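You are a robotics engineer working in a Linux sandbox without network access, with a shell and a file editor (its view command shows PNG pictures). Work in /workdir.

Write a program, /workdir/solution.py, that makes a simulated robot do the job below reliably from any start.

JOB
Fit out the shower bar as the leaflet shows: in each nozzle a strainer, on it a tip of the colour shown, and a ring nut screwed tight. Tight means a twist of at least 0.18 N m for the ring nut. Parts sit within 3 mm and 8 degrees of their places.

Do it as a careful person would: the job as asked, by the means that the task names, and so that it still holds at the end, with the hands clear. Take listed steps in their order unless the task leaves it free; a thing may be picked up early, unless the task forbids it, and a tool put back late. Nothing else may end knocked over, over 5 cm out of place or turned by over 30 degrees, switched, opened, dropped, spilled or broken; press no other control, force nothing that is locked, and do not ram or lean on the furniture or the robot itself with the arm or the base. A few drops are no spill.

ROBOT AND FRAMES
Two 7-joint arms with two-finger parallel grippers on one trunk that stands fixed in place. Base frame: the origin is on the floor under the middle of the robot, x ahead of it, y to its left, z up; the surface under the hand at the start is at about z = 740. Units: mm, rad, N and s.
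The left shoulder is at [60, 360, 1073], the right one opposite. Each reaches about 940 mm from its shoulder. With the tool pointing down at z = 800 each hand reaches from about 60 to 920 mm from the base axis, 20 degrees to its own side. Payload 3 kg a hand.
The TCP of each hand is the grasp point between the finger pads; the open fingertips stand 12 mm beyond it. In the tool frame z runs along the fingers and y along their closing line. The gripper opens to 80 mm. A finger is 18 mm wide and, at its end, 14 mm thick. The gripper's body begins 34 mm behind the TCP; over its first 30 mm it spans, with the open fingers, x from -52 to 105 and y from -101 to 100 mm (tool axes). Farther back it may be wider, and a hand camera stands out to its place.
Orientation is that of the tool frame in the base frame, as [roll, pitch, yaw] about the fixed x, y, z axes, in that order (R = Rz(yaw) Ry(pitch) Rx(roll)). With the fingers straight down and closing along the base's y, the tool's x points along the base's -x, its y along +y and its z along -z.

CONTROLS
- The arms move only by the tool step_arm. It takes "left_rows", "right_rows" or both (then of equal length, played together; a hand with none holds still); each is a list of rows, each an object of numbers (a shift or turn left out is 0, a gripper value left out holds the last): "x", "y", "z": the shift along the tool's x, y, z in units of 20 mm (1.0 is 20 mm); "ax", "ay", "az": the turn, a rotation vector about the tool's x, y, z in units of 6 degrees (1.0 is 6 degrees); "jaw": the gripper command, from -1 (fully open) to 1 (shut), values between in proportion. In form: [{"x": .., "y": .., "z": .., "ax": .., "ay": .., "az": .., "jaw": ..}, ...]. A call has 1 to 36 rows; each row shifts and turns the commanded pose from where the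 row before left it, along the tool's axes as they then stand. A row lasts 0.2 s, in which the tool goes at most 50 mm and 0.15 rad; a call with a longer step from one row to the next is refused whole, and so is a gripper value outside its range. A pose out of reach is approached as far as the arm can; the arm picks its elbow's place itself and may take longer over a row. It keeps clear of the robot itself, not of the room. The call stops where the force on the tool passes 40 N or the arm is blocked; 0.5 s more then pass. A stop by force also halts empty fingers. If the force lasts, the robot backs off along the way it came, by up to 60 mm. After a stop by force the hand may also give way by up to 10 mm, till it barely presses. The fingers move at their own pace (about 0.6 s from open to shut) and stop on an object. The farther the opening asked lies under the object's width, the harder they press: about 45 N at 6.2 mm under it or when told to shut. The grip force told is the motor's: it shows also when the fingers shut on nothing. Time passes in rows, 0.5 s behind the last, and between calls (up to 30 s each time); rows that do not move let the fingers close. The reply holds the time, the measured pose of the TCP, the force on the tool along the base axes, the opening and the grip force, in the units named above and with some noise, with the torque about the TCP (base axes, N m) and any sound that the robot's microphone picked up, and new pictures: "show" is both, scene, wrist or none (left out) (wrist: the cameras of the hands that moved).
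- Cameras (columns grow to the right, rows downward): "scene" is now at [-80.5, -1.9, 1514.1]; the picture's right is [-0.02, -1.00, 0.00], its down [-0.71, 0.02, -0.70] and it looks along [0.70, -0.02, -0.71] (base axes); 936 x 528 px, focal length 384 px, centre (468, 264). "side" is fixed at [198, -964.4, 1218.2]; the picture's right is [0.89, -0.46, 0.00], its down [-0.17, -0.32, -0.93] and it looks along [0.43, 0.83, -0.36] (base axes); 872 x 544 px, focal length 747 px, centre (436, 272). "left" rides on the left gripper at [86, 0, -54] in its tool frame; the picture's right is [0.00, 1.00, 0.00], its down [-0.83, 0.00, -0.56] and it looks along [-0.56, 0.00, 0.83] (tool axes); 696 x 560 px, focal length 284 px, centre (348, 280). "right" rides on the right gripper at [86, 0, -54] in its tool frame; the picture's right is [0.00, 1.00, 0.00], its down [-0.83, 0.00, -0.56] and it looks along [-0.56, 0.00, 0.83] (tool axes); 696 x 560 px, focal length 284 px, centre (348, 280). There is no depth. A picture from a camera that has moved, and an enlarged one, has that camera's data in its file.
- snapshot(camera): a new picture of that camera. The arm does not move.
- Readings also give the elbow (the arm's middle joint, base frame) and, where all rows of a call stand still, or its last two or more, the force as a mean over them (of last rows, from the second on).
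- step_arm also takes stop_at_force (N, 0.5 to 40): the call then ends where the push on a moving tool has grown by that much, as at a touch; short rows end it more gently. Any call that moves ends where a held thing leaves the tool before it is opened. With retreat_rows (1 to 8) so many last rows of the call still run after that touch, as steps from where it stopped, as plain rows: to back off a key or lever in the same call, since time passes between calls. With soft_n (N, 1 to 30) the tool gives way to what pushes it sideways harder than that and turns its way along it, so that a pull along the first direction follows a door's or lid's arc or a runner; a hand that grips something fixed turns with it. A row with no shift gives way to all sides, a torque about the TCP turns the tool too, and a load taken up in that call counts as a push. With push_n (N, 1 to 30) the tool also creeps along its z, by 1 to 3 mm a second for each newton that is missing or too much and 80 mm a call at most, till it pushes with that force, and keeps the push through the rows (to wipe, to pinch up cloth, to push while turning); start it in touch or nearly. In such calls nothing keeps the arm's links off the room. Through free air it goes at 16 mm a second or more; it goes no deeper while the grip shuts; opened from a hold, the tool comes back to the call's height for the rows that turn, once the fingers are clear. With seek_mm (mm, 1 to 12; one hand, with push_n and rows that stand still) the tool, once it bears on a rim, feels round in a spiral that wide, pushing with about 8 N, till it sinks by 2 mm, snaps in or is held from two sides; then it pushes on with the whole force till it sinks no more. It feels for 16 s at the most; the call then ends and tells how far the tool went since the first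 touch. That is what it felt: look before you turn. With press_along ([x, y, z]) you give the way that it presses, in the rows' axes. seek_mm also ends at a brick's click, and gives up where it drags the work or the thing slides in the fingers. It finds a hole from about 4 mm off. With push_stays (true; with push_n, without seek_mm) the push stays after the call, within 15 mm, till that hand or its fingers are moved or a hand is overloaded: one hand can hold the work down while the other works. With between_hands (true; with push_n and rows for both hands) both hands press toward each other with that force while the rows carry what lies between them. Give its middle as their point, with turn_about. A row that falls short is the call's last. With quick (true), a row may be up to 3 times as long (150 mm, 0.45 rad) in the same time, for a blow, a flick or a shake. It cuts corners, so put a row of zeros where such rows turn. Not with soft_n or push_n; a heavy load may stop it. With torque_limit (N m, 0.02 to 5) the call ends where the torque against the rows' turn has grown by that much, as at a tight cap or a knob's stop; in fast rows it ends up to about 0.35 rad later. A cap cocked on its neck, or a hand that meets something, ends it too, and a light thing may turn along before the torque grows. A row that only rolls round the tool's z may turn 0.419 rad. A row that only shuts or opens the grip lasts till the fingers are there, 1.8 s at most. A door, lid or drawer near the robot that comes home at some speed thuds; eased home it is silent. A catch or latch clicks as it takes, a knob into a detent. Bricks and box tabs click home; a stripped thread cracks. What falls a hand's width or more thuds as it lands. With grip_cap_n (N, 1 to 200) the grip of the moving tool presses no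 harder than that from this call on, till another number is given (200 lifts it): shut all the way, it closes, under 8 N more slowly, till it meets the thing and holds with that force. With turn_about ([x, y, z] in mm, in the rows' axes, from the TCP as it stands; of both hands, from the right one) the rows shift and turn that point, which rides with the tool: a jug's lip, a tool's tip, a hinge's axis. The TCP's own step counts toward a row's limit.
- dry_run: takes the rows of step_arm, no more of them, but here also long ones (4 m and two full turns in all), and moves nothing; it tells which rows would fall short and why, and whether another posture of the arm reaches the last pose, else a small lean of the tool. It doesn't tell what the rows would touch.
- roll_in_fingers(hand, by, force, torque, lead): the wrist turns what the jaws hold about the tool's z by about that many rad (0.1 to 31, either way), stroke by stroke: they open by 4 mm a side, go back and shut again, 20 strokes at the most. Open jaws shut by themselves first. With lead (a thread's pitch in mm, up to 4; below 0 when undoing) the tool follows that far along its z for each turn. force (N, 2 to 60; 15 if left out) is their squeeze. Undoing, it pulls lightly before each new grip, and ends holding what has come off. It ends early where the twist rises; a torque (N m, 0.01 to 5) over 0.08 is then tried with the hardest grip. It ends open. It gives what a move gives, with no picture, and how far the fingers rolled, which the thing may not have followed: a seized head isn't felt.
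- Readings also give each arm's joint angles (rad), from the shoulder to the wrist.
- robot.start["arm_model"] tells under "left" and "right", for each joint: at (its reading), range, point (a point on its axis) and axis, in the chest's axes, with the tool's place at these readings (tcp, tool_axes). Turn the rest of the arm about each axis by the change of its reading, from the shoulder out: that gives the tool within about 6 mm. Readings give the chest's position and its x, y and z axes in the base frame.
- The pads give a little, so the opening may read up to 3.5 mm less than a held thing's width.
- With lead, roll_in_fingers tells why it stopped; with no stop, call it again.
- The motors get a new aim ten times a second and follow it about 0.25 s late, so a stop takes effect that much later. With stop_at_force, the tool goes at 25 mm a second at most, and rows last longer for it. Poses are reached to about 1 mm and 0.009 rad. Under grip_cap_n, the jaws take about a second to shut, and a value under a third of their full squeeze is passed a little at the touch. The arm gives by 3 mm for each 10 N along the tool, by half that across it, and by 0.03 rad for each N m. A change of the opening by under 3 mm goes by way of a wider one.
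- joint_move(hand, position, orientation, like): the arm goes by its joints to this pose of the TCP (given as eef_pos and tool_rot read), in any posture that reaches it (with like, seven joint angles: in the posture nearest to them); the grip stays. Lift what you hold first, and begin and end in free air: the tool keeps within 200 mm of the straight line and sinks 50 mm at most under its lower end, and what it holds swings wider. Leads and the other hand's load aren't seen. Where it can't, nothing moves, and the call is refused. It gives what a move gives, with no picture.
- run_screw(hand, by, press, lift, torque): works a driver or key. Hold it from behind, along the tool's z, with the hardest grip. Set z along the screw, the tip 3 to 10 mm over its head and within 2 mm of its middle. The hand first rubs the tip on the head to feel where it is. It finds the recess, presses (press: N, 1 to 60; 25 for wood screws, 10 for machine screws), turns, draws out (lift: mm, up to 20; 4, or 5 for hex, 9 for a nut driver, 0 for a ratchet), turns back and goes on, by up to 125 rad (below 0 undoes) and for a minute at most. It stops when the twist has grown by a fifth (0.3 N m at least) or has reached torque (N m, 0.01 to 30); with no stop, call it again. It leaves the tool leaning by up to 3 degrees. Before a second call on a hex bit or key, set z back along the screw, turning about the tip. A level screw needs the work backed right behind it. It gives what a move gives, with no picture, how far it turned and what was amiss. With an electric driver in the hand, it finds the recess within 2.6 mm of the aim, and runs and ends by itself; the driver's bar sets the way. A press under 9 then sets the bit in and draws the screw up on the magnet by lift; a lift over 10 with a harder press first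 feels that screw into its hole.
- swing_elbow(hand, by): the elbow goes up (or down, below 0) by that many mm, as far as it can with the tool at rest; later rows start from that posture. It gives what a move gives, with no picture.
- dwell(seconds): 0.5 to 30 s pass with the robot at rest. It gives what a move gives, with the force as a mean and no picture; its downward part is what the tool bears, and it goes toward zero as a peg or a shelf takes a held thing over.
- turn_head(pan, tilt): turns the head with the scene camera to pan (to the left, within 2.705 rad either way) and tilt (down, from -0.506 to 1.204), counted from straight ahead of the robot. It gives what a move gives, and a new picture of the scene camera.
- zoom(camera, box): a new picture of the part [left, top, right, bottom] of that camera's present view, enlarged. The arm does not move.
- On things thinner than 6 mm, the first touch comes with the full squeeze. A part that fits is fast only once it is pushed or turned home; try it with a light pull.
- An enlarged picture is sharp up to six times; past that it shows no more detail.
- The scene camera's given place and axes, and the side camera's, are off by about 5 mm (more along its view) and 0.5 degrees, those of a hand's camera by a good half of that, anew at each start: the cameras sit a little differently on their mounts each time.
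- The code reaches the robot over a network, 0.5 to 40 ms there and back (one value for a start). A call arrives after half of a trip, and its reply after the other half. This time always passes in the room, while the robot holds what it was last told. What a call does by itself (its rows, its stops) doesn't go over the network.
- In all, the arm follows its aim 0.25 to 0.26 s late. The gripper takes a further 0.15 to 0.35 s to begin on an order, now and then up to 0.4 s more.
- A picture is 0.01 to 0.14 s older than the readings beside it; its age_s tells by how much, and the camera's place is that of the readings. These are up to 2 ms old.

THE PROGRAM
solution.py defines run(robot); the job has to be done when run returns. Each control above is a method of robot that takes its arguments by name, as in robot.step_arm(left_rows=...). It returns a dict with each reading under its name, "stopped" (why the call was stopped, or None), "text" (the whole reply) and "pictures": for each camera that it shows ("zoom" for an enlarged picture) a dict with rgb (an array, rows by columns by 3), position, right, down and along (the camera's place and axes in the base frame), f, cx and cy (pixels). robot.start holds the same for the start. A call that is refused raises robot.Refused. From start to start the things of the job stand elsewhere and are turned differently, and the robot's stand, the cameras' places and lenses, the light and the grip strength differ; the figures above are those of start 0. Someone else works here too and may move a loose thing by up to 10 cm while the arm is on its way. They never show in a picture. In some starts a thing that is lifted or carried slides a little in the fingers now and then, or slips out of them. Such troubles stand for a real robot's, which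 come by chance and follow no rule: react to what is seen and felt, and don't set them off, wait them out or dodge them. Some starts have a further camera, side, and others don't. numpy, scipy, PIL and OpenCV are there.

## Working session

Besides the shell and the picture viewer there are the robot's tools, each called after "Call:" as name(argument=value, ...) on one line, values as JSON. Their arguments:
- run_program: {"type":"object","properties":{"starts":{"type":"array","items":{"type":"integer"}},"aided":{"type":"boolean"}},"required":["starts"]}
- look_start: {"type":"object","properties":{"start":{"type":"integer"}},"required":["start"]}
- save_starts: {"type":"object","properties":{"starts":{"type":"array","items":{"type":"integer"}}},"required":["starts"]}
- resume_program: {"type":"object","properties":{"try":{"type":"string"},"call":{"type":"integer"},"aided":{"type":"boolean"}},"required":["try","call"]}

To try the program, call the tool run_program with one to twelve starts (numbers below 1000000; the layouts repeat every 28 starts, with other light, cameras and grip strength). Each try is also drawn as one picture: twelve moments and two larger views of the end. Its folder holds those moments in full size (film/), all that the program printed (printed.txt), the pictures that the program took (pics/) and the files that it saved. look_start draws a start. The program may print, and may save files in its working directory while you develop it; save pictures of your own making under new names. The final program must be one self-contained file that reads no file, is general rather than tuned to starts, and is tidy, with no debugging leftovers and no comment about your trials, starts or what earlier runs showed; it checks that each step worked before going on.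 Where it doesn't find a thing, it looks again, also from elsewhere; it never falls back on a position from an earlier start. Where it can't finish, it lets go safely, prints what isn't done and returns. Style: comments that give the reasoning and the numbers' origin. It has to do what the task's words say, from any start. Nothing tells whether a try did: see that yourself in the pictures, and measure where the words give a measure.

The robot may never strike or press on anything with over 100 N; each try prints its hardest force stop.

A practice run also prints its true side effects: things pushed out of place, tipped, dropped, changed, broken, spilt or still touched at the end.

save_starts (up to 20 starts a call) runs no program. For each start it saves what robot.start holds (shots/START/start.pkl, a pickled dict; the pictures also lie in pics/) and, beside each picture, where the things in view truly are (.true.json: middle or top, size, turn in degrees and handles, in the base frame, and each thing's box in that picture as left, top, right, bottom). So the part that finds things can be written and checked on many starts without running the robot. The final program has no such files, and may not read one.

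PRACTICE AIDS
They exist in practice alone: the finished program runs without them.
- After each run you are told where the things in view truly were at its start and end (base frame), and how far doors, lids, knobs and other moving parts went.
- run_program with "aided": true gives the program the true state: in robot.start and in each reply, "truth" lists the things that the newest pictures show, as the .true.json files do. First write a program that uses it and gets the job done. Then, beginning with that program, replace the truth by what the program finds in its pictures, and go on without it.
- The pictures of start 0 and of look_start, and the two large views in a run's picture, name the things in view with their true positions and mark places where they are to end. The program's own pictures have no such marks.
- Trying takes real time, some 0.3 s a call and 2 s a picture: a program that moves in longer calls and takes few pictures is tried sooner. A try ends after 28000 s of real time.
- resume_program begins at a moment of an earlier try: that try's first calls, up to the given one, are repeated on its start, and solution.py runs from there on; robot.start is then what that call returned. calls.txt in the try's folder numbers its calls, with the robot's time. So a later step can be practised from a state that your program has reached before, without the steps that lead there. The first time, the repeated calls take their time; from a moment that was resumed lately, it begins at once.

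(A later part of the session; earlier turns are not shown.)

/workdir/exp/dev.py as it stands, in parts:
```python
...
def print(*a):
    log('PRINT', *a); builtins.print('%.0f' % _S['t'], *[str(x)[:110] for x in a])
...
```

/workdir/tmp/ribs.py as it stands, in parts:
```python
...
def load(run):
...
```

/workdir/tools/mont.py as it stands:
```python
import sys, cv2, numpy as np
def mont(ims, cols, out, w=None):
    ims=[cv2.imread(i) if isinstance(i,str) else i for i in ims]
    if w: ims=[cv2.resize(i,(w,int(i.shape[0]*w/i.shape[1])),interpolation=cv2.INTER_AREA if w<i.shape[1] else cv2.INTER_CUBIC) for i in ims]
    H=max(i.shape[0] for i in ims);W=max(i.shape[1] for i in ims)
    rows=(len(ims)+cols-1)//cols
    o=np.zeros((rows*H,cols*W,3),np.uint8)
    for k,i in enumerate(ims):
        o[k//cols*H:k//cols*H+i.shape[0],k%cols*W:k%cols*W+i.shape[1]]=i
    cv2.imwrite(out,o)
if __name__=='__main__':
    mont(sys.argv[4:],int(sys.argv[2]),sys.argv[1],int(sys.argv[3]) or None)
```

```bash
cd /workdir && cat src/70_job.py
```

```text
# ---------------------------------------------------------------------------------------------
# The job
# ---------------------------------------------------------------------------------------------

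# The leaflet's steps 2 to 6: which parts go on which nozzles, and as which layer.
LEAFLET = [('green', (0, 1, 2, 3, 4), 0), ('red', (0, 4), 1), ('yellow', (1, 3), 1), ('blue', (2,), 1),
           ('black', (0, 1, 2, 3, 4), 2)]
NAME = {'green': 'strainer', 'red': 'red tip', 'yellow': 'yellow tip', 'blue': 'blue tip', 'black': 'ring nut'}
SEEN = 0.3                               # edge support: right poses give 0.4 and more, wrong ones under 0.2
EXAMINED = 0.2                           # mm of doubt left after a close look from two sides
SQUEEZE = 20                             # N: firm, and the pads do not yet tip a part over their edge
# Stopped no higher than this over its seat, a part is past the edge of what it goes into or onto.
ENTERED = {STRAINER: 14.0, TIP: 3.2, NUT: 2.6}
PUSH = 8.0                               # N: enough for a chamfer to draw the hand a mm aside
THREAD_PITCH = 2.0
# N m. Twists are read to about 0.1 while the pads bear on the nut's ribs, so the third highest
# reading counts, and the aim is well over the 0.18 that the job asks for.
TWIST_FELT, TWIST_AIM, TWIST_LIMIT, UNDO_LIMIT = 0.15, 0.33, 0.65, 1.0
# A nut meets its seat two whole turns after it was put on, so its ribs then stand as they did at
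# first. From there the twist grows by about 0.02 N m a degree. A nut that bears a twist without
# having gone this far past its seat has merely snagged on the tip's flange.
PAST_SEAT = (12 * DEG, 27 * DEG)


class Job:

    def __init__(self, robot):
        self.robot = robot
        self.crew = Crew(robot)
        self.bench = self.crew.bench
        self.planner = Planner(self.crew)
        self.first_ribs = {}             # for each nut on a nozzle, how it stood before it was turned
        self.tight = {}                  # for each nut that is screwed down, whether it is tight
        self.held = self.carrier = None  # the part in the fingers (tool frame), and the arm that has it
        self.last_at = np.array([600.0, 0.0, BENCH_Z])       # where to look first for a missing part

    # --- what is left to do ---

    def open_nozzles(self, colour):
        return [i for c, nozzles, layer in LEAFLET if c == colour for i in nozzles if len(self.bench.stacks[i]) <= layer]

    def missing(self):
        return [colour for colour in SHAPE
                if sum(p.colour == colour for p in self.bench.loose) < len(self.open_nozzles(colour))]

    def left_to_do(self):
        return ([f'no {NAME[colour]} on nozzle {i + 1}' for colour in SHAPE for i in self.open_nozzles(colour)]
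                + [f'nut {i + 1} is not tight' for i, stack in enumerate(self.bench.stacks)
                   if len(stack) == 3 and not self.tight.get(i)])

    def run(self):
        try:
            self.crew.get_bearings()
            # Fifteen parts and five nuts to turn make 20 steps; the rest is for mishaps.
            for _ in range(90):
                if len(self.tight) == 5:
                    break
                try:
                    self.step()
                except Trouble as trouble:
                    print(trouble)
                    self.free_hands()
        except Exception as reason:      # whatever ends the work, the hands are freed and taken away
            print('Stopping:', reason)
        self.stand_back()
        print('Not done (nozzles from the right): ' + ', '.join(self.left_to_do()) if self.left_to_do()
              else 'The shower bar is fitted out.')

    def step(self):
        for index, stack in enumerate(self.bench.stacks):
            if len(stack) == 3 and index not in self.tight:
                return self.screw(index)
        if self.missing():
            self.search()
        awkward = [part for part in self.bench.loose if self.is_awkward(part)]
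        for part in awkward:             # every mm counts there
            if part.doubt > 1:
                return self.examine(part)
        move = self.next_move(awkward)
        if self.fetch(move):
            self.put_down() if move.nozzle is None else self.fit(move)

    def is_awkward(self, part):
        """Has it fallen, or will no plain grip do for it once the nozzles are filled?"""
        nozzles = [self.bench.nozzle(i).foot for i in range(5)]
        fitted = [Block(at, 0, (0, 0), NOZZLE_Z + height, radius) for at in nozzles for height, radius in ((31, 9), (21, 19))]
        return part.tilt > STANDING or not self.planner.can_pick(part, self.bench.fixed_blocks() + fitted)

    def next_move(self, awkward):
        # Awkward parts are brought into the open first, while the bar is still low.
        for part in awkward:
            move = self.planner.relay(part)
            if move.arm:
                return move
        # Like parts go to the nozzles in their order from right to left, which spares hand-overs.
        colour = next(colour for colour, _, _ in LEAFLET if self.open_nozzles(colour))
        nozzles = self.open_nozzles(colour)
        parts = sorted((p for p in self.bench.loose if p.colour == colour), key=lambda p: p.doubt)[:len(nozzles)]
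        parts.sort(key=lambda p: p.foot[1])
        moves = [self.planner.direct(part, index) for part, index in zip(parts, nozzles)]
        best = min(moves, key=lambda move: move.cost + 0.5 * self.crew.is_parked(move.arm))
        if best.cost > 8:
            # Going by way of the bench helps only a part that is not yet standing free.
            best = min([best] + [self.planner.relay(p) for p in parts if p not in awkward and not self.stands_free(p)],
                       key=lambda move: move.cost)
        if best.arm:
            return best
        # Perhaps a neighbour is in the way.
        for part in self.bench.loose:
            if any(0 < length(part.middle - other.middle) < 70 for other in parts):
                move = self.planner.relay(part)
                if move.arm:
                    return move
        raise GiveUp(f'no hand can get at a {NAME[colour]}')

    def stands_free(self, part):
        blocks = self.bench.blocks([part])
        return part.tilt < STANDING and all(
            self.planner.pick(arm, part, 0.0, blocks)[0] < 1 and self.planner.pick(arm, part, -21 * DEG, blocks)[0] < 4
            for arm in self.crew.arms)

    # --- finding parts ---

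    def search(self):
        """Look over the bench, from near the last trouble outwards, till no part is missing:
        first facing the bar, then along it from either side."""
        self.bench.ghosts.clear()
        points = [self.bench.bar.point(x, y) for x in (-330, -170, -10) for y in (-450, -150, 150, 450)]
        points = [at_height(self.last_at, BENCH_Z)] + sorted(points, key=lambda point: length(point - self.last_at))
        for turned in (0, 80, -80):
            for point in points:
                arm = self.crew.nearest_arm(point)
                if self.crew.hover(arm, point, 260, turned * DEG):
                    self.bench.update(arm.look())
                if not self.missing():
                    return
        raise GiveUp('nowhere to be seen: ' + ', '.join(NAME[colour] for colour in self.missing()))

    def examine(self, part):
        """Look closely from two sides at a part that is not as expected, and note how it lies."""
        arm = self.crew.nearest_arm(part.foot)
        for sides in ((-45, 45), (-100, 0), (0, 100)):
            views, patches = [], []
            for turned in sides:
                self.crew.hover(arm, part.core, 100, turned * DEG, -7 * DEG)
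                view = arm.look(part.core, 48)
                scale, expected = view.camera.scale(part.core), view.camera.project(part.core)
                found = [(length(pixels_of(patch).mean(0) - expected) / scale, patch)
                         for patch in view.patches(part.colour, self.bench.blind(view, part.colour))
                         if patch.sum() > (0.8 * part.shape.radius * scale) ** 2]
                views.append(view)
                patches += [min(found, key=lambda entry: entry[0])[1]] if found else []
            fits = [fit_part(views, part, (3, 3, 3, 0.1, 0.1, 0.1), 5)]
            fits += [any_pose(views, patches, part.colour)] if len(patches) == 2 else []
            seen, support = max(fits, key=lambda fit: fit[1])
            if support > SEEN - 0.03 and self.bench.has_room(seen.middle):
                part.take_pose(seen)
                part.doubt = EXAMINED
                self.bench.loose = [p for p in self.bench.loose
                                    if p.colour != part.colour or length(p.core - part.core) > 14]
                if not self.accept(part):
                    self.bench.loose.append(part)
                return
            if not patches:
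                break
        self.bench.loose.remove(part)
        self.bench.ghosts.append(part)

    def accept(self, part):
        """Count the part as fitted if it sits where one like it belongs, however it got there.
        The limits are a little inside the 3 mm and 8 degrees that the job allows."""
        index = self.bench.nozzle_under(part)
        if index is None or (part.colour, len(self.bench.stacks[index])) not in [
                (colour, layer) for colour, nozzles, layer in LEAFLET if index in nozzles]:
            return False
        seat = self.bench.nozzle(index).foot + SEAT[part.shape] * UP
        if length(part.foot - seat) > 2.8 or part.tilt > 6 * DEG:
            return False
        self.bench.stacks[index].append(Part(part.colour, at_height(part.foot, seat[2]), UP))
        return True

    # --- handling parts ---

    def fetch(self, move):
        """Pick the part up. Returns False if it is not as the plan took it to be."""
        arm, part, skin = move.arm, move.part, hand_skin(move.opening)
        self.last_at, planned = part.foot, part.copy()

        def follow_part():
            """The planned grip, shifted to where the part is now, if it can still be had."""
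            pose = move.pick.shifted((part.middle - planned.middle) * LEVEL)
            gap, was = (clearance(p, skin, self.bench.blocks([part])) for p in (pose, move.pick))
            free = gap > min(SAFE_GAP, was) - 1 and arm.spare_reach(pose) > 0.5
            return pose if free and part.axis @ planned.axis > 0.98 else None

        # Someone may have moved it, or set another part beside it: a wide look from above first.
        self.reach(arm, self.crew.lifted(move.pick, skin), move.pick, opening=move.opening)
        self.bench.update(arm.look())
        if part not in self.bench.loose or not follow_part():
            return False
        self.reach(arm, follow_part().shifted(40 * UP), move.pick, straight=True)
        view = arm.look(part.middle, 32)
        seen, support = fit_part([view], part, (4, 4, 0.15, 0.005, 0.005, 0.2), 6)
        if part.shape is NUT and part.tilt < STANDING:       # upside down, it has the same outline
            flipped = Part(part.colour, seen.foot + NUT.height * seen.axis, -seen.axis)
            support *= support > fit_part([view], flipped, (1, 1, 0.15, 0, 0, 0), 2)[1]
        # From this pose the bar may hide the part; then what was seen from elsewhere has to do.
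        if part.doubt > EXAMINED or (support > SEEN and length(seen.middle - part.middle) > 1.5):
            if support < SEEN:
                self.examine(part)
                return False
            part.take_pose(seen)
        pick = follow_part()
        if not pick:
            return False

        self.reach(arm, pick.shifted(30 * UP), move.pick, straight=True)
        arm.settle(pick.shifted(30 * UP))
        # After a touch near the end of the way, the pads may still have enough of the part.
        if not arm.slide(-30 * UP, 4, stop_at_force=5):
            arm.settle(pick)
        if purchase(part, arm.pose) > 1:
            arm.grip(0, SQUEEZE)

        def leave_it(reason):
            part.doubt = 5.0
            self.planner.failed.append((arm, pick))
            arm.grip(move.opening)
            return Trouble(f'the {NAME[part.colour]} {reason}')

        if not 10 < arm.opening < opening_for(part, pick.yaw, 1.3):
            raise leave_it('is not between the fingers')
        # While the part still rests on the bench its height is known, so one picture tells just
        # how it sits in the fingers.
        view = arm.look(part.middle, 32)
        seen, support = fit_part([view], part, (1.5, 1.5, 0.15, 0.02, 0.02, 0.15), 3)
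        way_out = self.bench.way_out(part)
        if (way_out.any() and arm.slide(way_out + UP, 2, stop_at_force=12)) or arm.slide(20 * UP, 5, stop_at_force=12):
            raise leave_it('does not come up')
        self.held, self.carrier = in_hand(seen if support > SEEN else part, view.hand_tcp, view.hand_axes), arm
        self.bench.loose.remove(part)
        return True

    def reach(self, arm, pose, plan, straight=False, **options):
        """Go to a pose of a plan. A plan is given up after one knock, or two poses not reached."""
        try:
            self.crew.check(arm, pose, arm.follow([pose], 25)) if straight else self.crew.travel(arm, pose, **options)
        except Trouble:
            stop = arm.reply['stopped']
            self.planner.failed += [(arm, plan)] * (2 if is_knock(stop) else 0 if stop else 1)
            raise

    def carry(self, pose, plan):
        skin = np.concatenate([hand_skin(round(self.carrier.opening)), self.held.hoops(self.held.shape.section, 12)])
        self.reach(self.carrier, pose, plan, skin=skin)

    def check_grip(self, view):
        """Bring the held part's pose up to date. If it slips, it sinks or pivots between the pads.
        Returns False if the picture does not show it about where it was."""
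        hand = turn(self.carrier.pose.yaw * UP)
        seen, support = fit_part([view], held_at(self.held, view.hand_tcp, view.hand_axes),
                                 (0.3, 0.3, 2.5, 0.01, 0.06, 0), 6, hand, view.hand_tcp - 5 * UP)
        if support > SEEN:
            self.held = in_hand(seen, view.hand_tcp, view.hand_axes)
        return support > SEEN

    def let_go(self):
        """Open and rise straight off the part. Returns it as it was left."""
        arm = self.carrier
        part = held_at(self.held, arm.tcp, arm.axes)
        self.held = None
        arm.grip(arm.opening + 14)
        arm.slide(40 * UP, 10)
        return part

    def put_down(self):
        """Stand the held part on a free spot, or lay it there."""
        arm = self.carrier
        for final in (False, True):      # planned anew after a look at how it hangs now
            spots = self.planner.free_spots(arm.tcp) if not final else [spot]
            put = self.planner.set_down(arm, self.held, arm.pose, spots, self.bench.blocks())[1]
            if put is None:
                raise GiveUp('no room to put a part down')
            spot = at_height(put.carry(self.held.middle), BENCH_Z)
            if not final or abs(put.yaw - arm.pose.yaw) + abs(put.lean - arm.pose.lean) > 8 * DEG:
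                self.carry(put.shifted(25 * UP), put)
            if not final:
                self.check_grip(arm.look(held_at(self.held, arm.tcp, arm.axes).middle, 32))
        self.reach(arm, put.shifted(25 * UP), put, straight=True)
        arm.settle(put.shifted(25 * UP))
        if not arm.slide(-18 * UP, 3, stop_at_force=4):
            arm.slide(-8 * UP, 1, stop_at_force=2.5)
        part = self.let_go()
        if part.tilt < RIGHTS_ITSELF[part.shape] + 5 * DEG:
            part = Part(part.colour, at_height(part.foot, BENCH_Z), UP)
        part.doubt = 5.0
        self.last_at = part.foot
        self.bench.loose.append(part)

    def fit(self, move):
        """Put the held part on its nozzle, and see that it sits."""
        arm, index, shape = move.arm, move.nozzle, move.part.shape
        nozzle, stack = self.bench.nozzle(index), self.bench.stacks[index]
        below = stack[-1] if stack else nozzle
        mouth = below.foot[2] + below.shape.height           # where the part's foot first can touch
        seat = NOZZLE_Z + SEAT[shape]

        def over(point, z):
            """The pose that holds the part upright with its foot there."""
            pose = Pose(np.zeros(3), move.put.yaw, righting_lean(self.held))
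            return pose.shifted(at_height(point, z) - pose.carry(self.held.foot))

        self.carry(over(below.foot, mouth + 30), move.put)
        # The arm strays by about as much as a tip has play, so a second go at the same aim often
        # does it; then the aim is varied, most of all along the line of sight.
        for ahead, aside in ((0, 0), (0, 0), (1, 0), (-1, 0), (0, 0.8), (0, -0.8), (2, 0), (-2, 0)):
            view = arm.look(at_height(below.foot, mouth + 22), 44)
            if not self.check_grip(view) or abs(righting_lean(self.held) - move.put.lean) > 8 * DEG:
                raise Trouble(f'the {NAME[move.part.colour]} is no longer in the fingers as it was')
            seen, support = fit_part([view], below, (1, 1, 0.1, 0.01, 0.01, 0), 3, above=showing(below))
            if support < SEEN - 0.05 and stack:
                self.bench.loose.append(stack.pop())
                raise Trouble(f'the {NAME[below.colour]} on nozzle {index + 1} is out of its place')
            target = seen.foot + seen.axis * seen.shape.height if support > SEEN - 0.05 else below.foot
            if shape is NUT:             # it has to pass over both, and can push the tip along
                target = (target + nozzle.foot) / 2
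            # Held part and target come from one picture; only their difference is used.
            target = target + arm.tcp - view.hand_tcp + turn(move.put.yaw * UP) @ [ahead, aside, 0]
            self.reach(arm, over(target, mouth + 3), move.put, straight=True)
            arm.settle(over(target, mouth + 3))
            depth = arm.tcp[2] - over(target, seat + RELEASE[shape]).tcp[2]
            stop = arm.slide(-depth * UP, 1, stop_at_force=PUSH)
            if arm.opening < 10:
                raise Trouble(f'the {NAME[move.part.colour]} has dropped')
            if not stop or arm.tcp[2] < over(target, seat + ENTERED[shape]).tcp[2]:
                break
            self.reach(arm, over(target, mouth + 30), move.put, straight=True)
        else:
            raise Trouble(f'the {NAME[move.part.colour]} does not go onto nozzle {index + 1}')

        self.let_go()
        part = Part(move.part.colour, at_height(target, seat), UP)
        self.last_at = part.foot
        seen, support = fit_part([arm.look(part.middle, 32)], part, (0.7, 0.7, 0.7, 0.03, 0.03, 0), 5, above=showing(part))
        if not (support > SEEN and self.accept(seen)):
            self.bench.loose.append(part)
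            self.examine(part)

    def screw(self, index):
        """Run the nut down with a light grip, tighten it with a firm one, and see that it is home."""
        stack, home = self.bench.stacks[index], Part('black', self.bench.nozzle(index).foot + NUT_TIGHT * UP, UP)
        nut, plan = stack[2], self.planner.strokes(index)
        if plan is None:
            raise GiveUp(f'no hand can turn nut {index + 1}')
        arm, start, stroke = plan

        def round_nut(yaw):
            return Pose(start.tcp + (nut.foot[2] - home.foot[2]) * UP, yaw, start.lean)

        def height_after(angle):
            return np.clip(nut.foot[2] + THREAD_PITCH * angle / (2 * math.pi), home.foot[2], NOZZLE_Z + SEAT[NUT])

        def take_hold(yaw, squeeze):
            self.crew.check(arm, round_nut(yaw), arm.follow([round_nut(yaw)], 6))
            arm.settle(round_nut(yaw))
            arm.grip(0, squeeze)
            if not 30 < arm.opening < 40:
                raise Trouble(f'the fingers do not find nut {index + 1}')

        def turn_nut(yaw, angle, squeeze, torque):
            """One stroke that follows the thread. Returns whether the torque ended it."""
            take_hold(yaw, squeeze)
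            stop = arm.twist(angle, sink=nut.foot[2] - height_after(angle), torque_limit=torque)
            nut.foot[2] = height_after(arm.pose.yaw - yaw)
            arm.grip(SCREW_OPENING)
            return 'torque' in (stop or '')

        def tighten():
            """Turn on in steps of 2 degrees, and return whether the nut has borne the twist. The
            pads creep between two ribs, so there is room to meet two of those."""
            onward = min(70 * DEG, stroke)
            take_hold(max(arm.pose.yaw, start.yaw - stroke + onward), 35)
            twists, borne = [0.0, 0.0], False
            for count in range(round(onward / (2 * DEG))):
                stop = arm.twist(-2 * DEG, pace=0.012)
                twists = sorted(twists + [arm.moment[2]])
                borne = twists[-3] > TWIST_AIM or twists[-1] > TWIST_LIMIT
                runs_free = count > 10 and twists[-1] < TWIST_FELT
                if stop or borne or runs_free:
                    break
            arm.grip(SCREW_OPENING)
            return borne

        def run_down():
            """Running free the nut takes about 0.02 N m. At 15 N the pads slip at about 0.3 N m, so
            meeting the seat at speed does no harm. Two turns should do; three and a half may."""
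            return any(turn_nut(start.yaw, -stroke, 15, 0.14) and tighten()
                       for _ in range(math.ceil(7 * math.pi / stroke))) or tighten()

        def clear_snag():
            """Ease the nut and turn the tip a little, holding it by what stands out of the nut."""
            back = min(50 * DEG, stroke)
            turn_nut(start.yaw - back, back, 35, UNDO_LIMIT)
            round_tip = round_nut(start.yaw).shifted((NUT.height - GRIP_STANDING[NUT] + 2 + fingertips(start.lean)) * UP)
            self.crew.check(arm, round_tip, arm.follow([round_tip], 6))
            arm.settle(round_tip)
            arm.grip(0, 10)
            arm.twist(-12 * DEG, pace=0.04)
            arm.grip(SCREW_OPENING)

        def look_at_nut():
            """From over the nut: note its height, and return the angle of its ribs."""
            self.reach(arm, start.shifted(35 * UP), start, opening=SCREW_OPENING)
            view = arm.look(nut.middle, 32)
            seen, support = fit_part([view], nut, (0.5, 0.5, 3, 0.03, 0.03, 0), 6)
            seen = seen if support > SEEN else nut
            nut.foot[2] = seen.foot[2]
            return rib_angle(view, seen)

        def lower_hand():
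            self.crew.check(arm, round_nut(start.yaw), arm.follow([round_nut(start.yaw)], 6, stop_at_force=8))

        first_ribs = self.first_ribs.setdefault(index, look_at_nut())
        for attempt in range(5):
            lower_hand()
            if attempt:
                clear_snag()
                lower_hand()
            borne = run_down()
            arm.slide(40 * UP, 10)
            past = (first_ribs - look_at_nut()) % (30 * DEG)
            is_down, is_tight = nut.foot[2] < home.foot[2] + 1.5, borne and PAST_SEAT[0] < past < PAST_SEAT[1]
            if is_tight or not is_down:
                break
        del self.first_ribs[index]
        if is_down:
            stack[2], self.tight[index] = home, is_tight
            return
        # Cocked, or never caught by the thread: undo it, to be lifted off and put on anew.
        lower_hand()
        for _ in range(math.ceil(5 * math.pi / stroke)):
            turn_nut(start.yaw - stroke, stroke, 35, UNDO_LIMIT)
        arm.slide(40 * UP, 10)
        self.bench.loose.append(stack.pop())
        raise Trouble(f'nut {index + 1} did not screw home')

    # --- when something has gone wrong ---

    def free_hands(self):
        """Put down what is still held, and give what has fallen time to come to rest."""
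        for _ in range(3):
            if self.held:
                self.carrier.note(self.robot.dwell(seconds=1.5))
                if self.carrier.opening < 10:
                    self.held, self.last_at = None, self.carrier.tcp
                    self.robot.dwell(seconds=2.0)
            if not self.held:
                break
            try:
                self.put_down()
            except Trouble as trouble:
                print(trouble)
        if self.held:
            raise GiveUp('a part cannot be put down')
        for arm in self.crew.arms:
            if arm.opening < 40 and arm.reply[arm.side + '_grip_force'] > 3:
                arm.grip(arm.opening + 14)

    def lower_held(self):
        """The last resort: lower what is still held onto whatever is below, and let go at the touch."""
        if self.held:
            self.carrier.slide((BENCH_Z - self.carrier.tcp[2]) * UP, 5, stop_at_force=3)
            self.let_go()

    def stand_back(self):
        for action in (self.free_hands, self.lower_held, *(partial(self.crew.park, arm) for arm in self.crew.arms)):
            try:
                action()
            except (Trouble, GiveUp, self.robot.Refused) as reason:
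                print('While standing back:', reason)


def showing(part):
    """From what height a fitted part shows: a strainer's basket is down in the nozzle."""
    return 20.0 if part.shape is STRAINER else -1.0


def run(robot):
    Job(robot).run()
```

```bash
cd /workdir && ls shots/280000 shots/280000/pics && cat tools/lib.py && python3 -c "
import json,glob
f=glob.glob('shots/280000/pics/*scene.true.json')[0]
d=json.load(open(f))
print(json.dumps(d)[:2500])
"
```

```text
shots/280000:
pics
start.pkl

shots/280000/pics:
000_left.json
000_left.png
000_left.true.json
000_right.json
000_right.png
000_right.true.json
000_scene.json
000_scene.png
000_scene.true.json
000_side.json
000_side.png
000_side.true.json
import glob, json, pickle, sys, os
os.chdir('/workdir')
for f in sorted(glob.glob('src/*.py')):
    exec(compile(open(f).read(), f, 'exec'))
np.set_printoptions(precision=2, suppress=True, linewidth=170)
def load_pic(path):
    c = json.load(open(path[:-4] + '.json')); c['rgb'] = cv2.imread(path)[..., ::-1].copy(); return c
def cam_of(p):
    return Camera(np.array(p['position'], float), np.stack([p['right'], p['down'], p['along']], 1), float(p['f']), np.array([p['cx'], p['cy']], float))
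def draw(view, parts, above=-1.0, img=None, col=(255, 0, 255), gain=1.0):
    img = np.clip(view.rgb[..., ::-1] * gain, 0, 255).astype(np.uint8).copy() if img is None else img
    for part in parts:
        m = find_marks(view, part, 0.3, 0, above)
        for uv in view.camera.project(m.points):
            cv2.circle(img, tuple(np.round((uv - .5) * 8).astype(int).tolist()), 9, col, -1, cv2.LINE_AA, 3)
    return img
sys.path.insert(0, 'tools')
from mont import mont
def view_of(d):
    v = View(cv2.imdecode(d['png'], 1), Camera(*d['cam']), d['wood'])
    v.hidden = np.unpackbits(d['hidden'])[:v.hidden.size].reshape(v.hidden.shape) > 0
    return v
def groups(starts, tag, run='009'):
    out = []
    for s in starts:
        last = None
        for d in pickle.load(open(f'runs/{run}_start{s}/data.pkl', 'rb'))['data']:
            if d['tag'] == tag:
                if last != d['id'] or len(out[-1]) == 3: out.append([])
                out[-1].append(d); d['start'] = s
            last = d['id'] if d['tag'] == tag else None
    return out
{"time_s": 0.0, "things": [{"name": "nozzle strainer", "centre": [534.0, 267.0, 758.0], "size": [22.0, 22.0, 36.0], "yaw": 77.0, "tilt": 0, "foot_top_z": [740.0, 776.0], "box": [342, 298, 353, 311]}, {"name": "nozzle tip", "centre": [669.0, -251.0, 751.0], "size": [20.0, 20.0, 22.0], "yaw": 43.0, "tilt": 0, "foot_top_z": [740.0, 762.0], "box": [538, 256, 546, 266]}, {"name": "nozzle strainer", "centre": [805.0, 192.0, 758.0], "size": [22.0, 22.0, 36.0], "yaw": 105.0, "tilt": 0, "foot_top_z": [740.0, 776.0], "box": [384, 227, 392, 238]}, {"name": "nozzle tip", "centre": [822.0, -215.0, 751.0], "size": [20.0, 20.0, 22.0], "yaw": 76.0, "tilt": 0, "foot_top_z": [740.0, 762.0]}, {"name": "nozzle strainer", "centre": [721.0, 179.0, 758.0], "size":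 [22.0, 22.0, 36.0], "yaw": 11.0, "tilt": 0, "foot_top_z": [740.0, 776.0], "box": [386, 246, 394, 257]}, {"name": "nozzle tip", "centre": [561.0, -183.0, 751.0], "size": [20.0, 20.0, 22.0], "yaw": 93.0, "tilt": 0, "foot_top_z": [740.0, 762.0], "box": [520, 286, 528, 297]}, {"name": "nozzle strainer", "centre": [632.0, -23.0, 758.0], "size": [22.0, 22.0, 36.0], "yaw": -17.0, "tilt": 0, "foot_top_z": [740.0, 776.0], "box": [458, 265, 466, 278]}, {"name": "nozzle tip", "centre": [583.0, -389.0, 751.0], "size": [20.0, 20.0, 22.0], "yaw": -26.0, "tilt": 0, "foot_top_z": [740.0, 762.0], "box": [595, 277, 604, 288]}, {"name": "nozzle strainer", "centre": [555.0, -9.0, 758.0], "size": [22.0, 22.0, 36.0], "yaw": -176.0, "tilt": 0, "foot_top_z": [740.0, 776.0], "box": [453, 287, 462, 300]}, {"name": "nozzle tip", "centre": [612.0, -130.0, 751.0], "size": [20.0, 20.0, 22.0], "yaw": 180.0, "tilt": 0, "foot_top_z": [740.0, 762.0], "box": [498, 273, 506, 283]}, {"name": "ring nut", "centre": [745.0, -536.0, 753.0], "size": [35.0, 35.0, 26.0], "yaw": 43.0, "tilt": 0, "foot_top_z": [740.0, 765.0], "box": [625, 232, 641, 246]}, {"name": "ring nut", "centre": [505.0, -113.0, 753.0], "size": [35.0, 35.0, 26.0], "yaw": -178.0, "tilt": 0, "foot_top_z": [740.0, 765.0], "box": [492, 300, 507, 318]}, {"name": "ring nut", "centre": [694.0, -93.0, 753.0], "size": [35.0, 35.0, 26.0], "yaw": 174.0, "tilt": 0, "foot_top_z": [740.0, 765.0], "box": [479, 249, 493, 264]}, {"name": "ring nut", "centre": [750.0, -319.0, 753.0], "size": [35.0, 35.0, 26.0], "yaw": 160.0, "tilt": 0, "foot_top_z": [740.0, 765.0], "box": [554, 233, 567, 247]}, {"name": "ring nut", "centre": [662.0, -372.0, 753.0], "size": [35.0, 35.0, 26.0], "yaw": -31.0, "tilt": 0, "foot_to
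```

```bash
cd /workdir && python3 - <<'E'
import cv2, glob, numpy as np
tiles=[]
for s in [280000,280001,560002,840003,28004,2805,700006,140007,1408,56009,999890,420011,0,1,12,13]:
    im=cv2.imread(f'shots/{s}/pics/000_scene.png')
    c=im[120:260,370:570]
    c=cv2.resize(c,None,fx=2.2,fy=2.2,interpolation=cv2.INTER_CUBIC)
    cv2.putText(c,str(s),(5,20),0,0.6,(255,0,255),2)
    tiles.append(c)
rows=[np.hstack(tiles[i:i+4]) for i in range(0,16,4)]
cv2.imwrite('tmp/leaf.jpg',np.vstack(rows))
E
```

```text
(no output)
```

View /workdir/tmp/leaf.jpg

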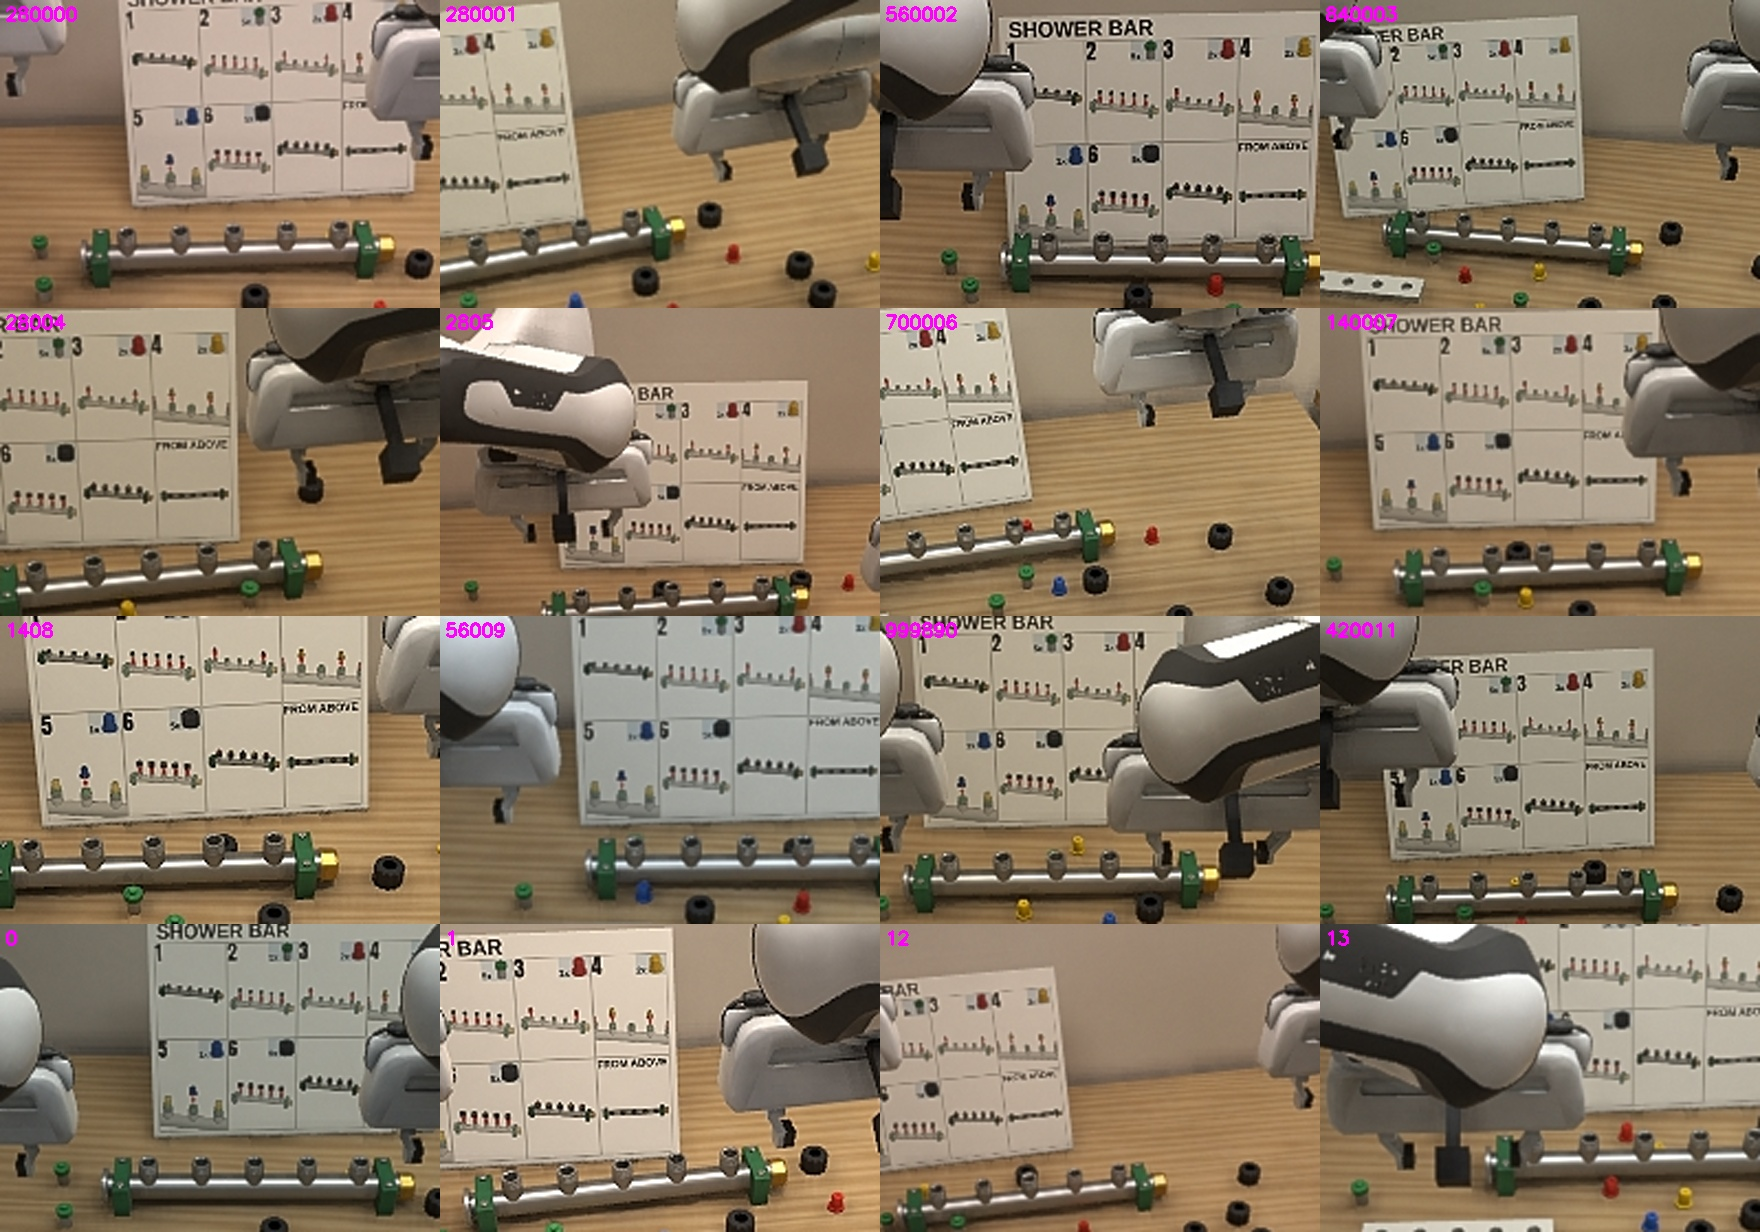

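```bash
cd /workdir && cat exp/dev.py && cat exp/drop.py && cat tools/nuts.py && cat tools/ed.py && awk 'length>120 {print FILENAME": "FNR": "length}' src/*.py
```

```text
# ======== development harness (not part of the solution) ========
import builtins, sys, time, traceback, pickle
np.set_printoptions(precision=2, suppress=True, linewidth=220)
_LOG = open('log.txt', 'w'); _S = dict(t=0.0, n=0, truth=None, depth=0, job=None, calls=0)
def log(*a):
    builtins.print('%6.1f' % _S['t'], ' ' * _S['depth'], *a, file=_LOG, flush=True)
def print(*a):
    log('PRINT', *a); builtins.print('%.0f' % _S['t'], *[str(x)[:110] for x in a])
def _p(p): return 'None' if p is None else '%s y%.0f l%.0f' % (p.tcp.round(1), p.yaw / DEG, p.lean / DEG)
def _part(p): return '%s %s t%.1f' % (p.colour, p.foot.round(1), p.tilt / DEG)
def _desc(a):
    if isinstance(a, Move): return 'Move(%.1f %s %s pick %s op %s put %s noz %s)' % (a.cost, a.arm and a.arm.side, _part(a.part), _p(a.pick), a.opening, _p(a.put), a.nozzle)
    if isinstance(a, Part): return _part(a)
    if isinstance(a, Pose): return _p(a)
    if isinstance(a, Arm): return a.side
    return str(a)[:40]
def _trace(cls, name):
    f = getattr(cls, name)
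    def g(self, *a, **k):
        log(name, *[_desc(x) for x in a]); _S['depth'] += 1
        try: return f(self, *a, **k)
        finally: _S['depth'] -= 1
    setattr(cls, name, g)
for _n in ('search', 'examine', 'fetch', 'put_down', 'screw', 'free_hands', 'let_go', 'stand_back'): _trace(Job, _n)
def _tb(cls, name):
    f = getattr(cls, name)
    def g(*a):
        try: return f(*a)
        except (Trouble, GiveUp): raise
        except Exception: log(traceback.format_exc()); raise
    setattr(cls, name, g)
_tb(Job, 'step'); _tb(Crew, 'get_bearings')
_fit = Job.fit
def _fit2(self, move):
    log('fit'); _S['depth'] += 1
    try: return _fit(self, move)
    finally: _S['depth'] -= 1
Job.fit = _fit2
_note = Arm.note
def _note2(self, reply):
    _note(self, reply); _S['t'] = max(_S['t'], reply['t']); _S['truth'] = reply.get('truth', _S['truth'])
Arm.note = _note2
_play = Arm.play
def _play2(self, frames, opening=None, **k):
    r = _play(self, frames, opening, **k)
    extra = [l[:100] for l in self.reply['text'].split('\n') if any(w in l for w in ('sound', 'heard', 'thud', 'click', 'crack'))]
    if r or extra or 'torque_limit' in k or k.get('stop_at_force', 9) in (2.5, 4.0, 8.0) or opening == 0:
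        log('play', len(frames), k, _p(self.pose), 'err', (self.tcp - frames[-1][0]).round(1), 'w', self.opening, 'g', self.reply[self.side + '_grip_force'], 'F', self.force, 'M', self.moment, (r or '')[:85], *extra)
    return r
Arm.play = _play2
_route = Crew.route
def _route2(s, arm, goal, **k):
    try: return _route(s, arm, goal, **k)
    finally:
        e = np.array(arm.reply[arm.side + '_elbow']) - arm.shoulder; w = arm.tcp - 207 * arm.axes[:, 2]
        log('route', arm.side[0], _p(goal), 'err', (arm.tcp - goal.tcp).round(1), 'q', np.array(arm.reply[arm.side + '_joint angles']).round(1), 'elb %.0f' % (e @ heading(arm.azimuth(w) + math.pi / 2)), 'wall %.0f' % (arm.wall_y - arm.reply[arm.side + '_elbow'][1]))
Crew.route = _route2
_re = Arm.raise_elbow
def _re2(a):
    r, t, p = a.reply, a.reply['t'], a.tcp; out = _re(a)
    if a.side == 'left' and a.wall_y - r['left_elbow'][1] < 150: log('NEAR route l wall %.0f' % (a.wall_y - r['left_elbow'][1]))
    if a.reply is not r: log('swing', a.side, '%.1fs' % (a.reply['t'] - t), np.array(r[a.side + '_elbow']), np.array(a.reply[a.side + '_elbow']), 'tcp', (a.tcp - p).round(1), a.reply['stopped'])
    return out
Arm.raise_elbow = _re2
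_ut = Arm.untwist
def _ut2(a):
    r = a.reply; _ut(a)
    log('untwist', a.side, '%.1fs' % (a.reply['t'] - r['t']), np.array(r[a.side + '_joint angles']), np.array(a.reply[a.side + '_joint angles']), np.array(a.reply[a.side + '_eef_pos']) - r[a.side + '_eef_pos'], a.reply['stopped'])
Arm.untwist = _ut2
def _nut(a):
    near = [x for x in a.reply.get('truth') or [] if x['name'] == 'ring nut' and length(x['centre'] - a.tcp) < 40]
    return '%.0f' % near[0]['yaw'] if near else '?'
_tw = Arm.twist
def _tw2(a, angle, **k):
    r = _tw(a, angle, **k)
    if k.get('pace') == 0.012: _S.setdefault('tw', []).append('%s:%.2f' % (_nut(a), a.moment[2]))
    return r
Arm.twist = _tw2
_gr = Arm.grip
def _gr2(a, *x):
    if _S.get('tw'): log('TWISTS', 'g', a.reply[a.side + '_grip_force'], *_S.pop('tw'))
    n0 = _nut(a); _gr(a, *x)
    if n0 != '?' and a.tcp[2] > 815: log('NUTYAW', x, n0, '>', _nut(a), 'hand %.0f' % (a.pose.yaw / DEG))
Arm.grip = _gr2
_cal = Crew.calibrate
def _cal2(s, arm):
    _cal(s, arm); log('cal', arm.side, arm.mount[:3], arm.mount[3:] / DEG, 'off', arm.offset, 'bias', arm.bias)
Crew.calibrate = _cal2
_gb = Crew.get_bearings
def _gb2(s):
    _gb(s); log('bar', s.bench.bar, 'leaflet', s.bench.leaflet, 'holder', s.bench.holder)
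Crew.get_bearings = _gb2
_upd = Bench.update
def _upd2(s, view):
    old = list(s.loose); _upd(s, view)
    new, gone = [p for p in s.loose if p not in old], [p for p in old if p not in s.loose]
    if new or gone: log('update +', *['%s%s/%.0f' % (p.colour, p.foot[:2].round(), p.doubt) for p in new], '-', *['%s%s' % (p.colour, p.foot[:2].round()) for p in gone])
Bench.update = _upd2
_fp = fit_part
_VIEWS = []
def fit_part(views, guess, slack, roam, frame=np.eye(3), pivot=None, above=-1.0):
    part, support = _fp(views, guess, slack, roam, frame, pivot, above)
    who = sys._getframe(1).f_code.co_name
    if who in ('calibrate', '<genexpr>') : return part, support
    _S['n'] += 1; t = ''
    if _S['truth']:
        near = [x for x in _S['truth'] if x['name'] == {STRAINER: 'nozzle strainer', TIP: 'nozzle tip', NUT: 'ring nut'}.get(part.shape)]
        if near:
            x = min(near, key=lambda x: length(x['centre'] - part.middle)); t = 'truth %s t%s' % ((x['centre'] - part.middle).round(1), x['tilt'])
    log('#%d' % _S['n'], who, _part(part), 'd', (part.foot - guess.foot), 's %.2f' % support, t)
    v = views[0]; img = np.clip(v.rgb[..., ::-1] * 1.3, 0, 255).astype(np.uint8).copy()
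    for uv in v.camera.project(find_marks(v, part, .3, 0, above).points):
        cv2.circle(img, tuple(np.round((uv - .5) * 8).astype(int).tolist()), 9, (255, 0, 255), -1, cv2.LINE_AA, 3)
    cv2.putText(img, '#%d %s %.2f' % (_S['n'], who, support), (8, 28), 0, .9, (255, 255, 255), 2)
    cv2.imwrite('f%03d.jpg' % _S['n'], img, [1, 80])
    _VIEWS.append(dict(n=_S['n'], who=who, guess=(guess.colour, guess.foot, guess.axis), fit=(part.foot, part.axis), support=support, slack=slack, roam=roam, frame=frame, pivot=pivot, above=above,
                       cams=[(v.camera.origin, v.camera.axes, v.camera.f, v.camera.centre) for v in views], hand=(v.hand_tcp, v.hand_axes)))
    return part, support
_ra = rib_angle
def rib_angle(view, nut):
    a = _ra(view, nut)
    near = [x['yaw'] for x in _S['truth'] or [] if x['name'] == 'ring nut' and length(x['centre'] - nut.middle) < 20]
    log('RIBS %.0f' % (a / DEG), 'true', *near, 'err', *[(a / DEG - y + 15) % 30 - 15 for y in near], 'z %.1f' % nut.foot[2]); return a
_ap = any_pose
def any_pose(views, patches, colour):
    part, support = _ap(views, patches, colour); log('any_pose', _part(part), part.axis, 's %.2f' % support); return part, support
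def run(robot):
    t0 = time.time()
    try:
        job = _S['job'] = Job(robot)
        for hook in HOOKS: hook(job)
        job.run()
    except Exception:
        log(traceback.format_exc()); raise
    finally:
        pickle.dump(_VIEWS, open('fits.pkl', 'wb')); log('real', round(time.time() - t0), 'cpu', round(time.process_time()))
HOOKS = []


# deliberate drops, to practise the recovery
def _drop_hook(job):
    seed = int(abs(job.robot.start['left_eef_pos'][0]) * 10) + DROP_SEED
    rng = np.random.default_rng(seed)
    todo = {sh: set(rng.choice(5, n, replace=False).tolist()) for sh, n in ((STRAINER, 1), (TIP, 1), (NUT, 1))}
    count = {STRAINER: -1, TIP: -1, NUT: -1}
    fit, step = job.fit, job.robot.step_arm
    armed = []
    def fit2(move):
        count[move.part.shape] += 1
        if count[move.part.shape] in todo[move.part.shape]: armed.append(move.arm.side)
        return fit(move)
    job.fit = fit2
    class Proxy:
        def __getattr__(self, name): return getattr(job.robot, name)
        def step_arm(self, **k):
            rows = k.get(armed[0] + '_rows') if armed else None
            if rows and len(rows) > 5:
                armed.pop()
                i = int(rng.integers(0, len(rows) - 4))
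                rows[i]['jaw'] = -0.3
                rows += [dict() for _ in range(4)][:36 - len(rows)]
                rows[min(i + 5, len(rows) - 1)]['jaw'] = 1
                log('DROP at row', i, 'of', len(rows))
            return step(**k)
    for arm in job.crew.arms: arm.robot = Proxy()
DROP_SEED = 7
HOOKS.append(_drop_hook)
import sys,re
for d in sys.argv[1:]:
    out=[];cur=None
    for l in open(d+'/log.txt'):
        m=re.search(r'screw (\d)',l)
        if m: cur=[m.group(1),None,[]]; out.append(cur)
        m=re.search(r'RIBS (\S+) true ?(\S*) err',l)
        if m and cur:
            a=float(m.group(2)) if m.group(2) else None
            if cur[1] is None: cur[1]=(a,float(m.group(1)))
            else: cur[2].append('%s/%.0f'%('?' if a is None or cur[1][0] is None else '%.0f'%((cur[1][0]-a+180)%360-180),(cur[1][1]-float(m.group(1)))%30))
    print(d,*['%s:%s'%(c[0],','.join(c[2])) for c in out])

def sub(f, a, b, n=1):
    s=open(f).read()
    assert s.count(a)>=1, (f,a)
    assert n!=1 or s.count(a)==1, (f,a,s.count(a))
    open(f,'w').write(s.replace(a,b))
def between(f, a, b, new):
    s=open(f).read(); i=s.index(a); j=s.index(b,i) if b else len(s)
    open(f,'w').write(s[:i]+new+s[j:])
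src/30_arm.py: 20: 125
src/50_moves.py: 167: 122
src/60_plan.py: 84: 122
src/70_job.py: 42: 121
src/70_job.py: 88: 126
src/70_job.py: 346: 123
src/70_job.py: 406: 121
```

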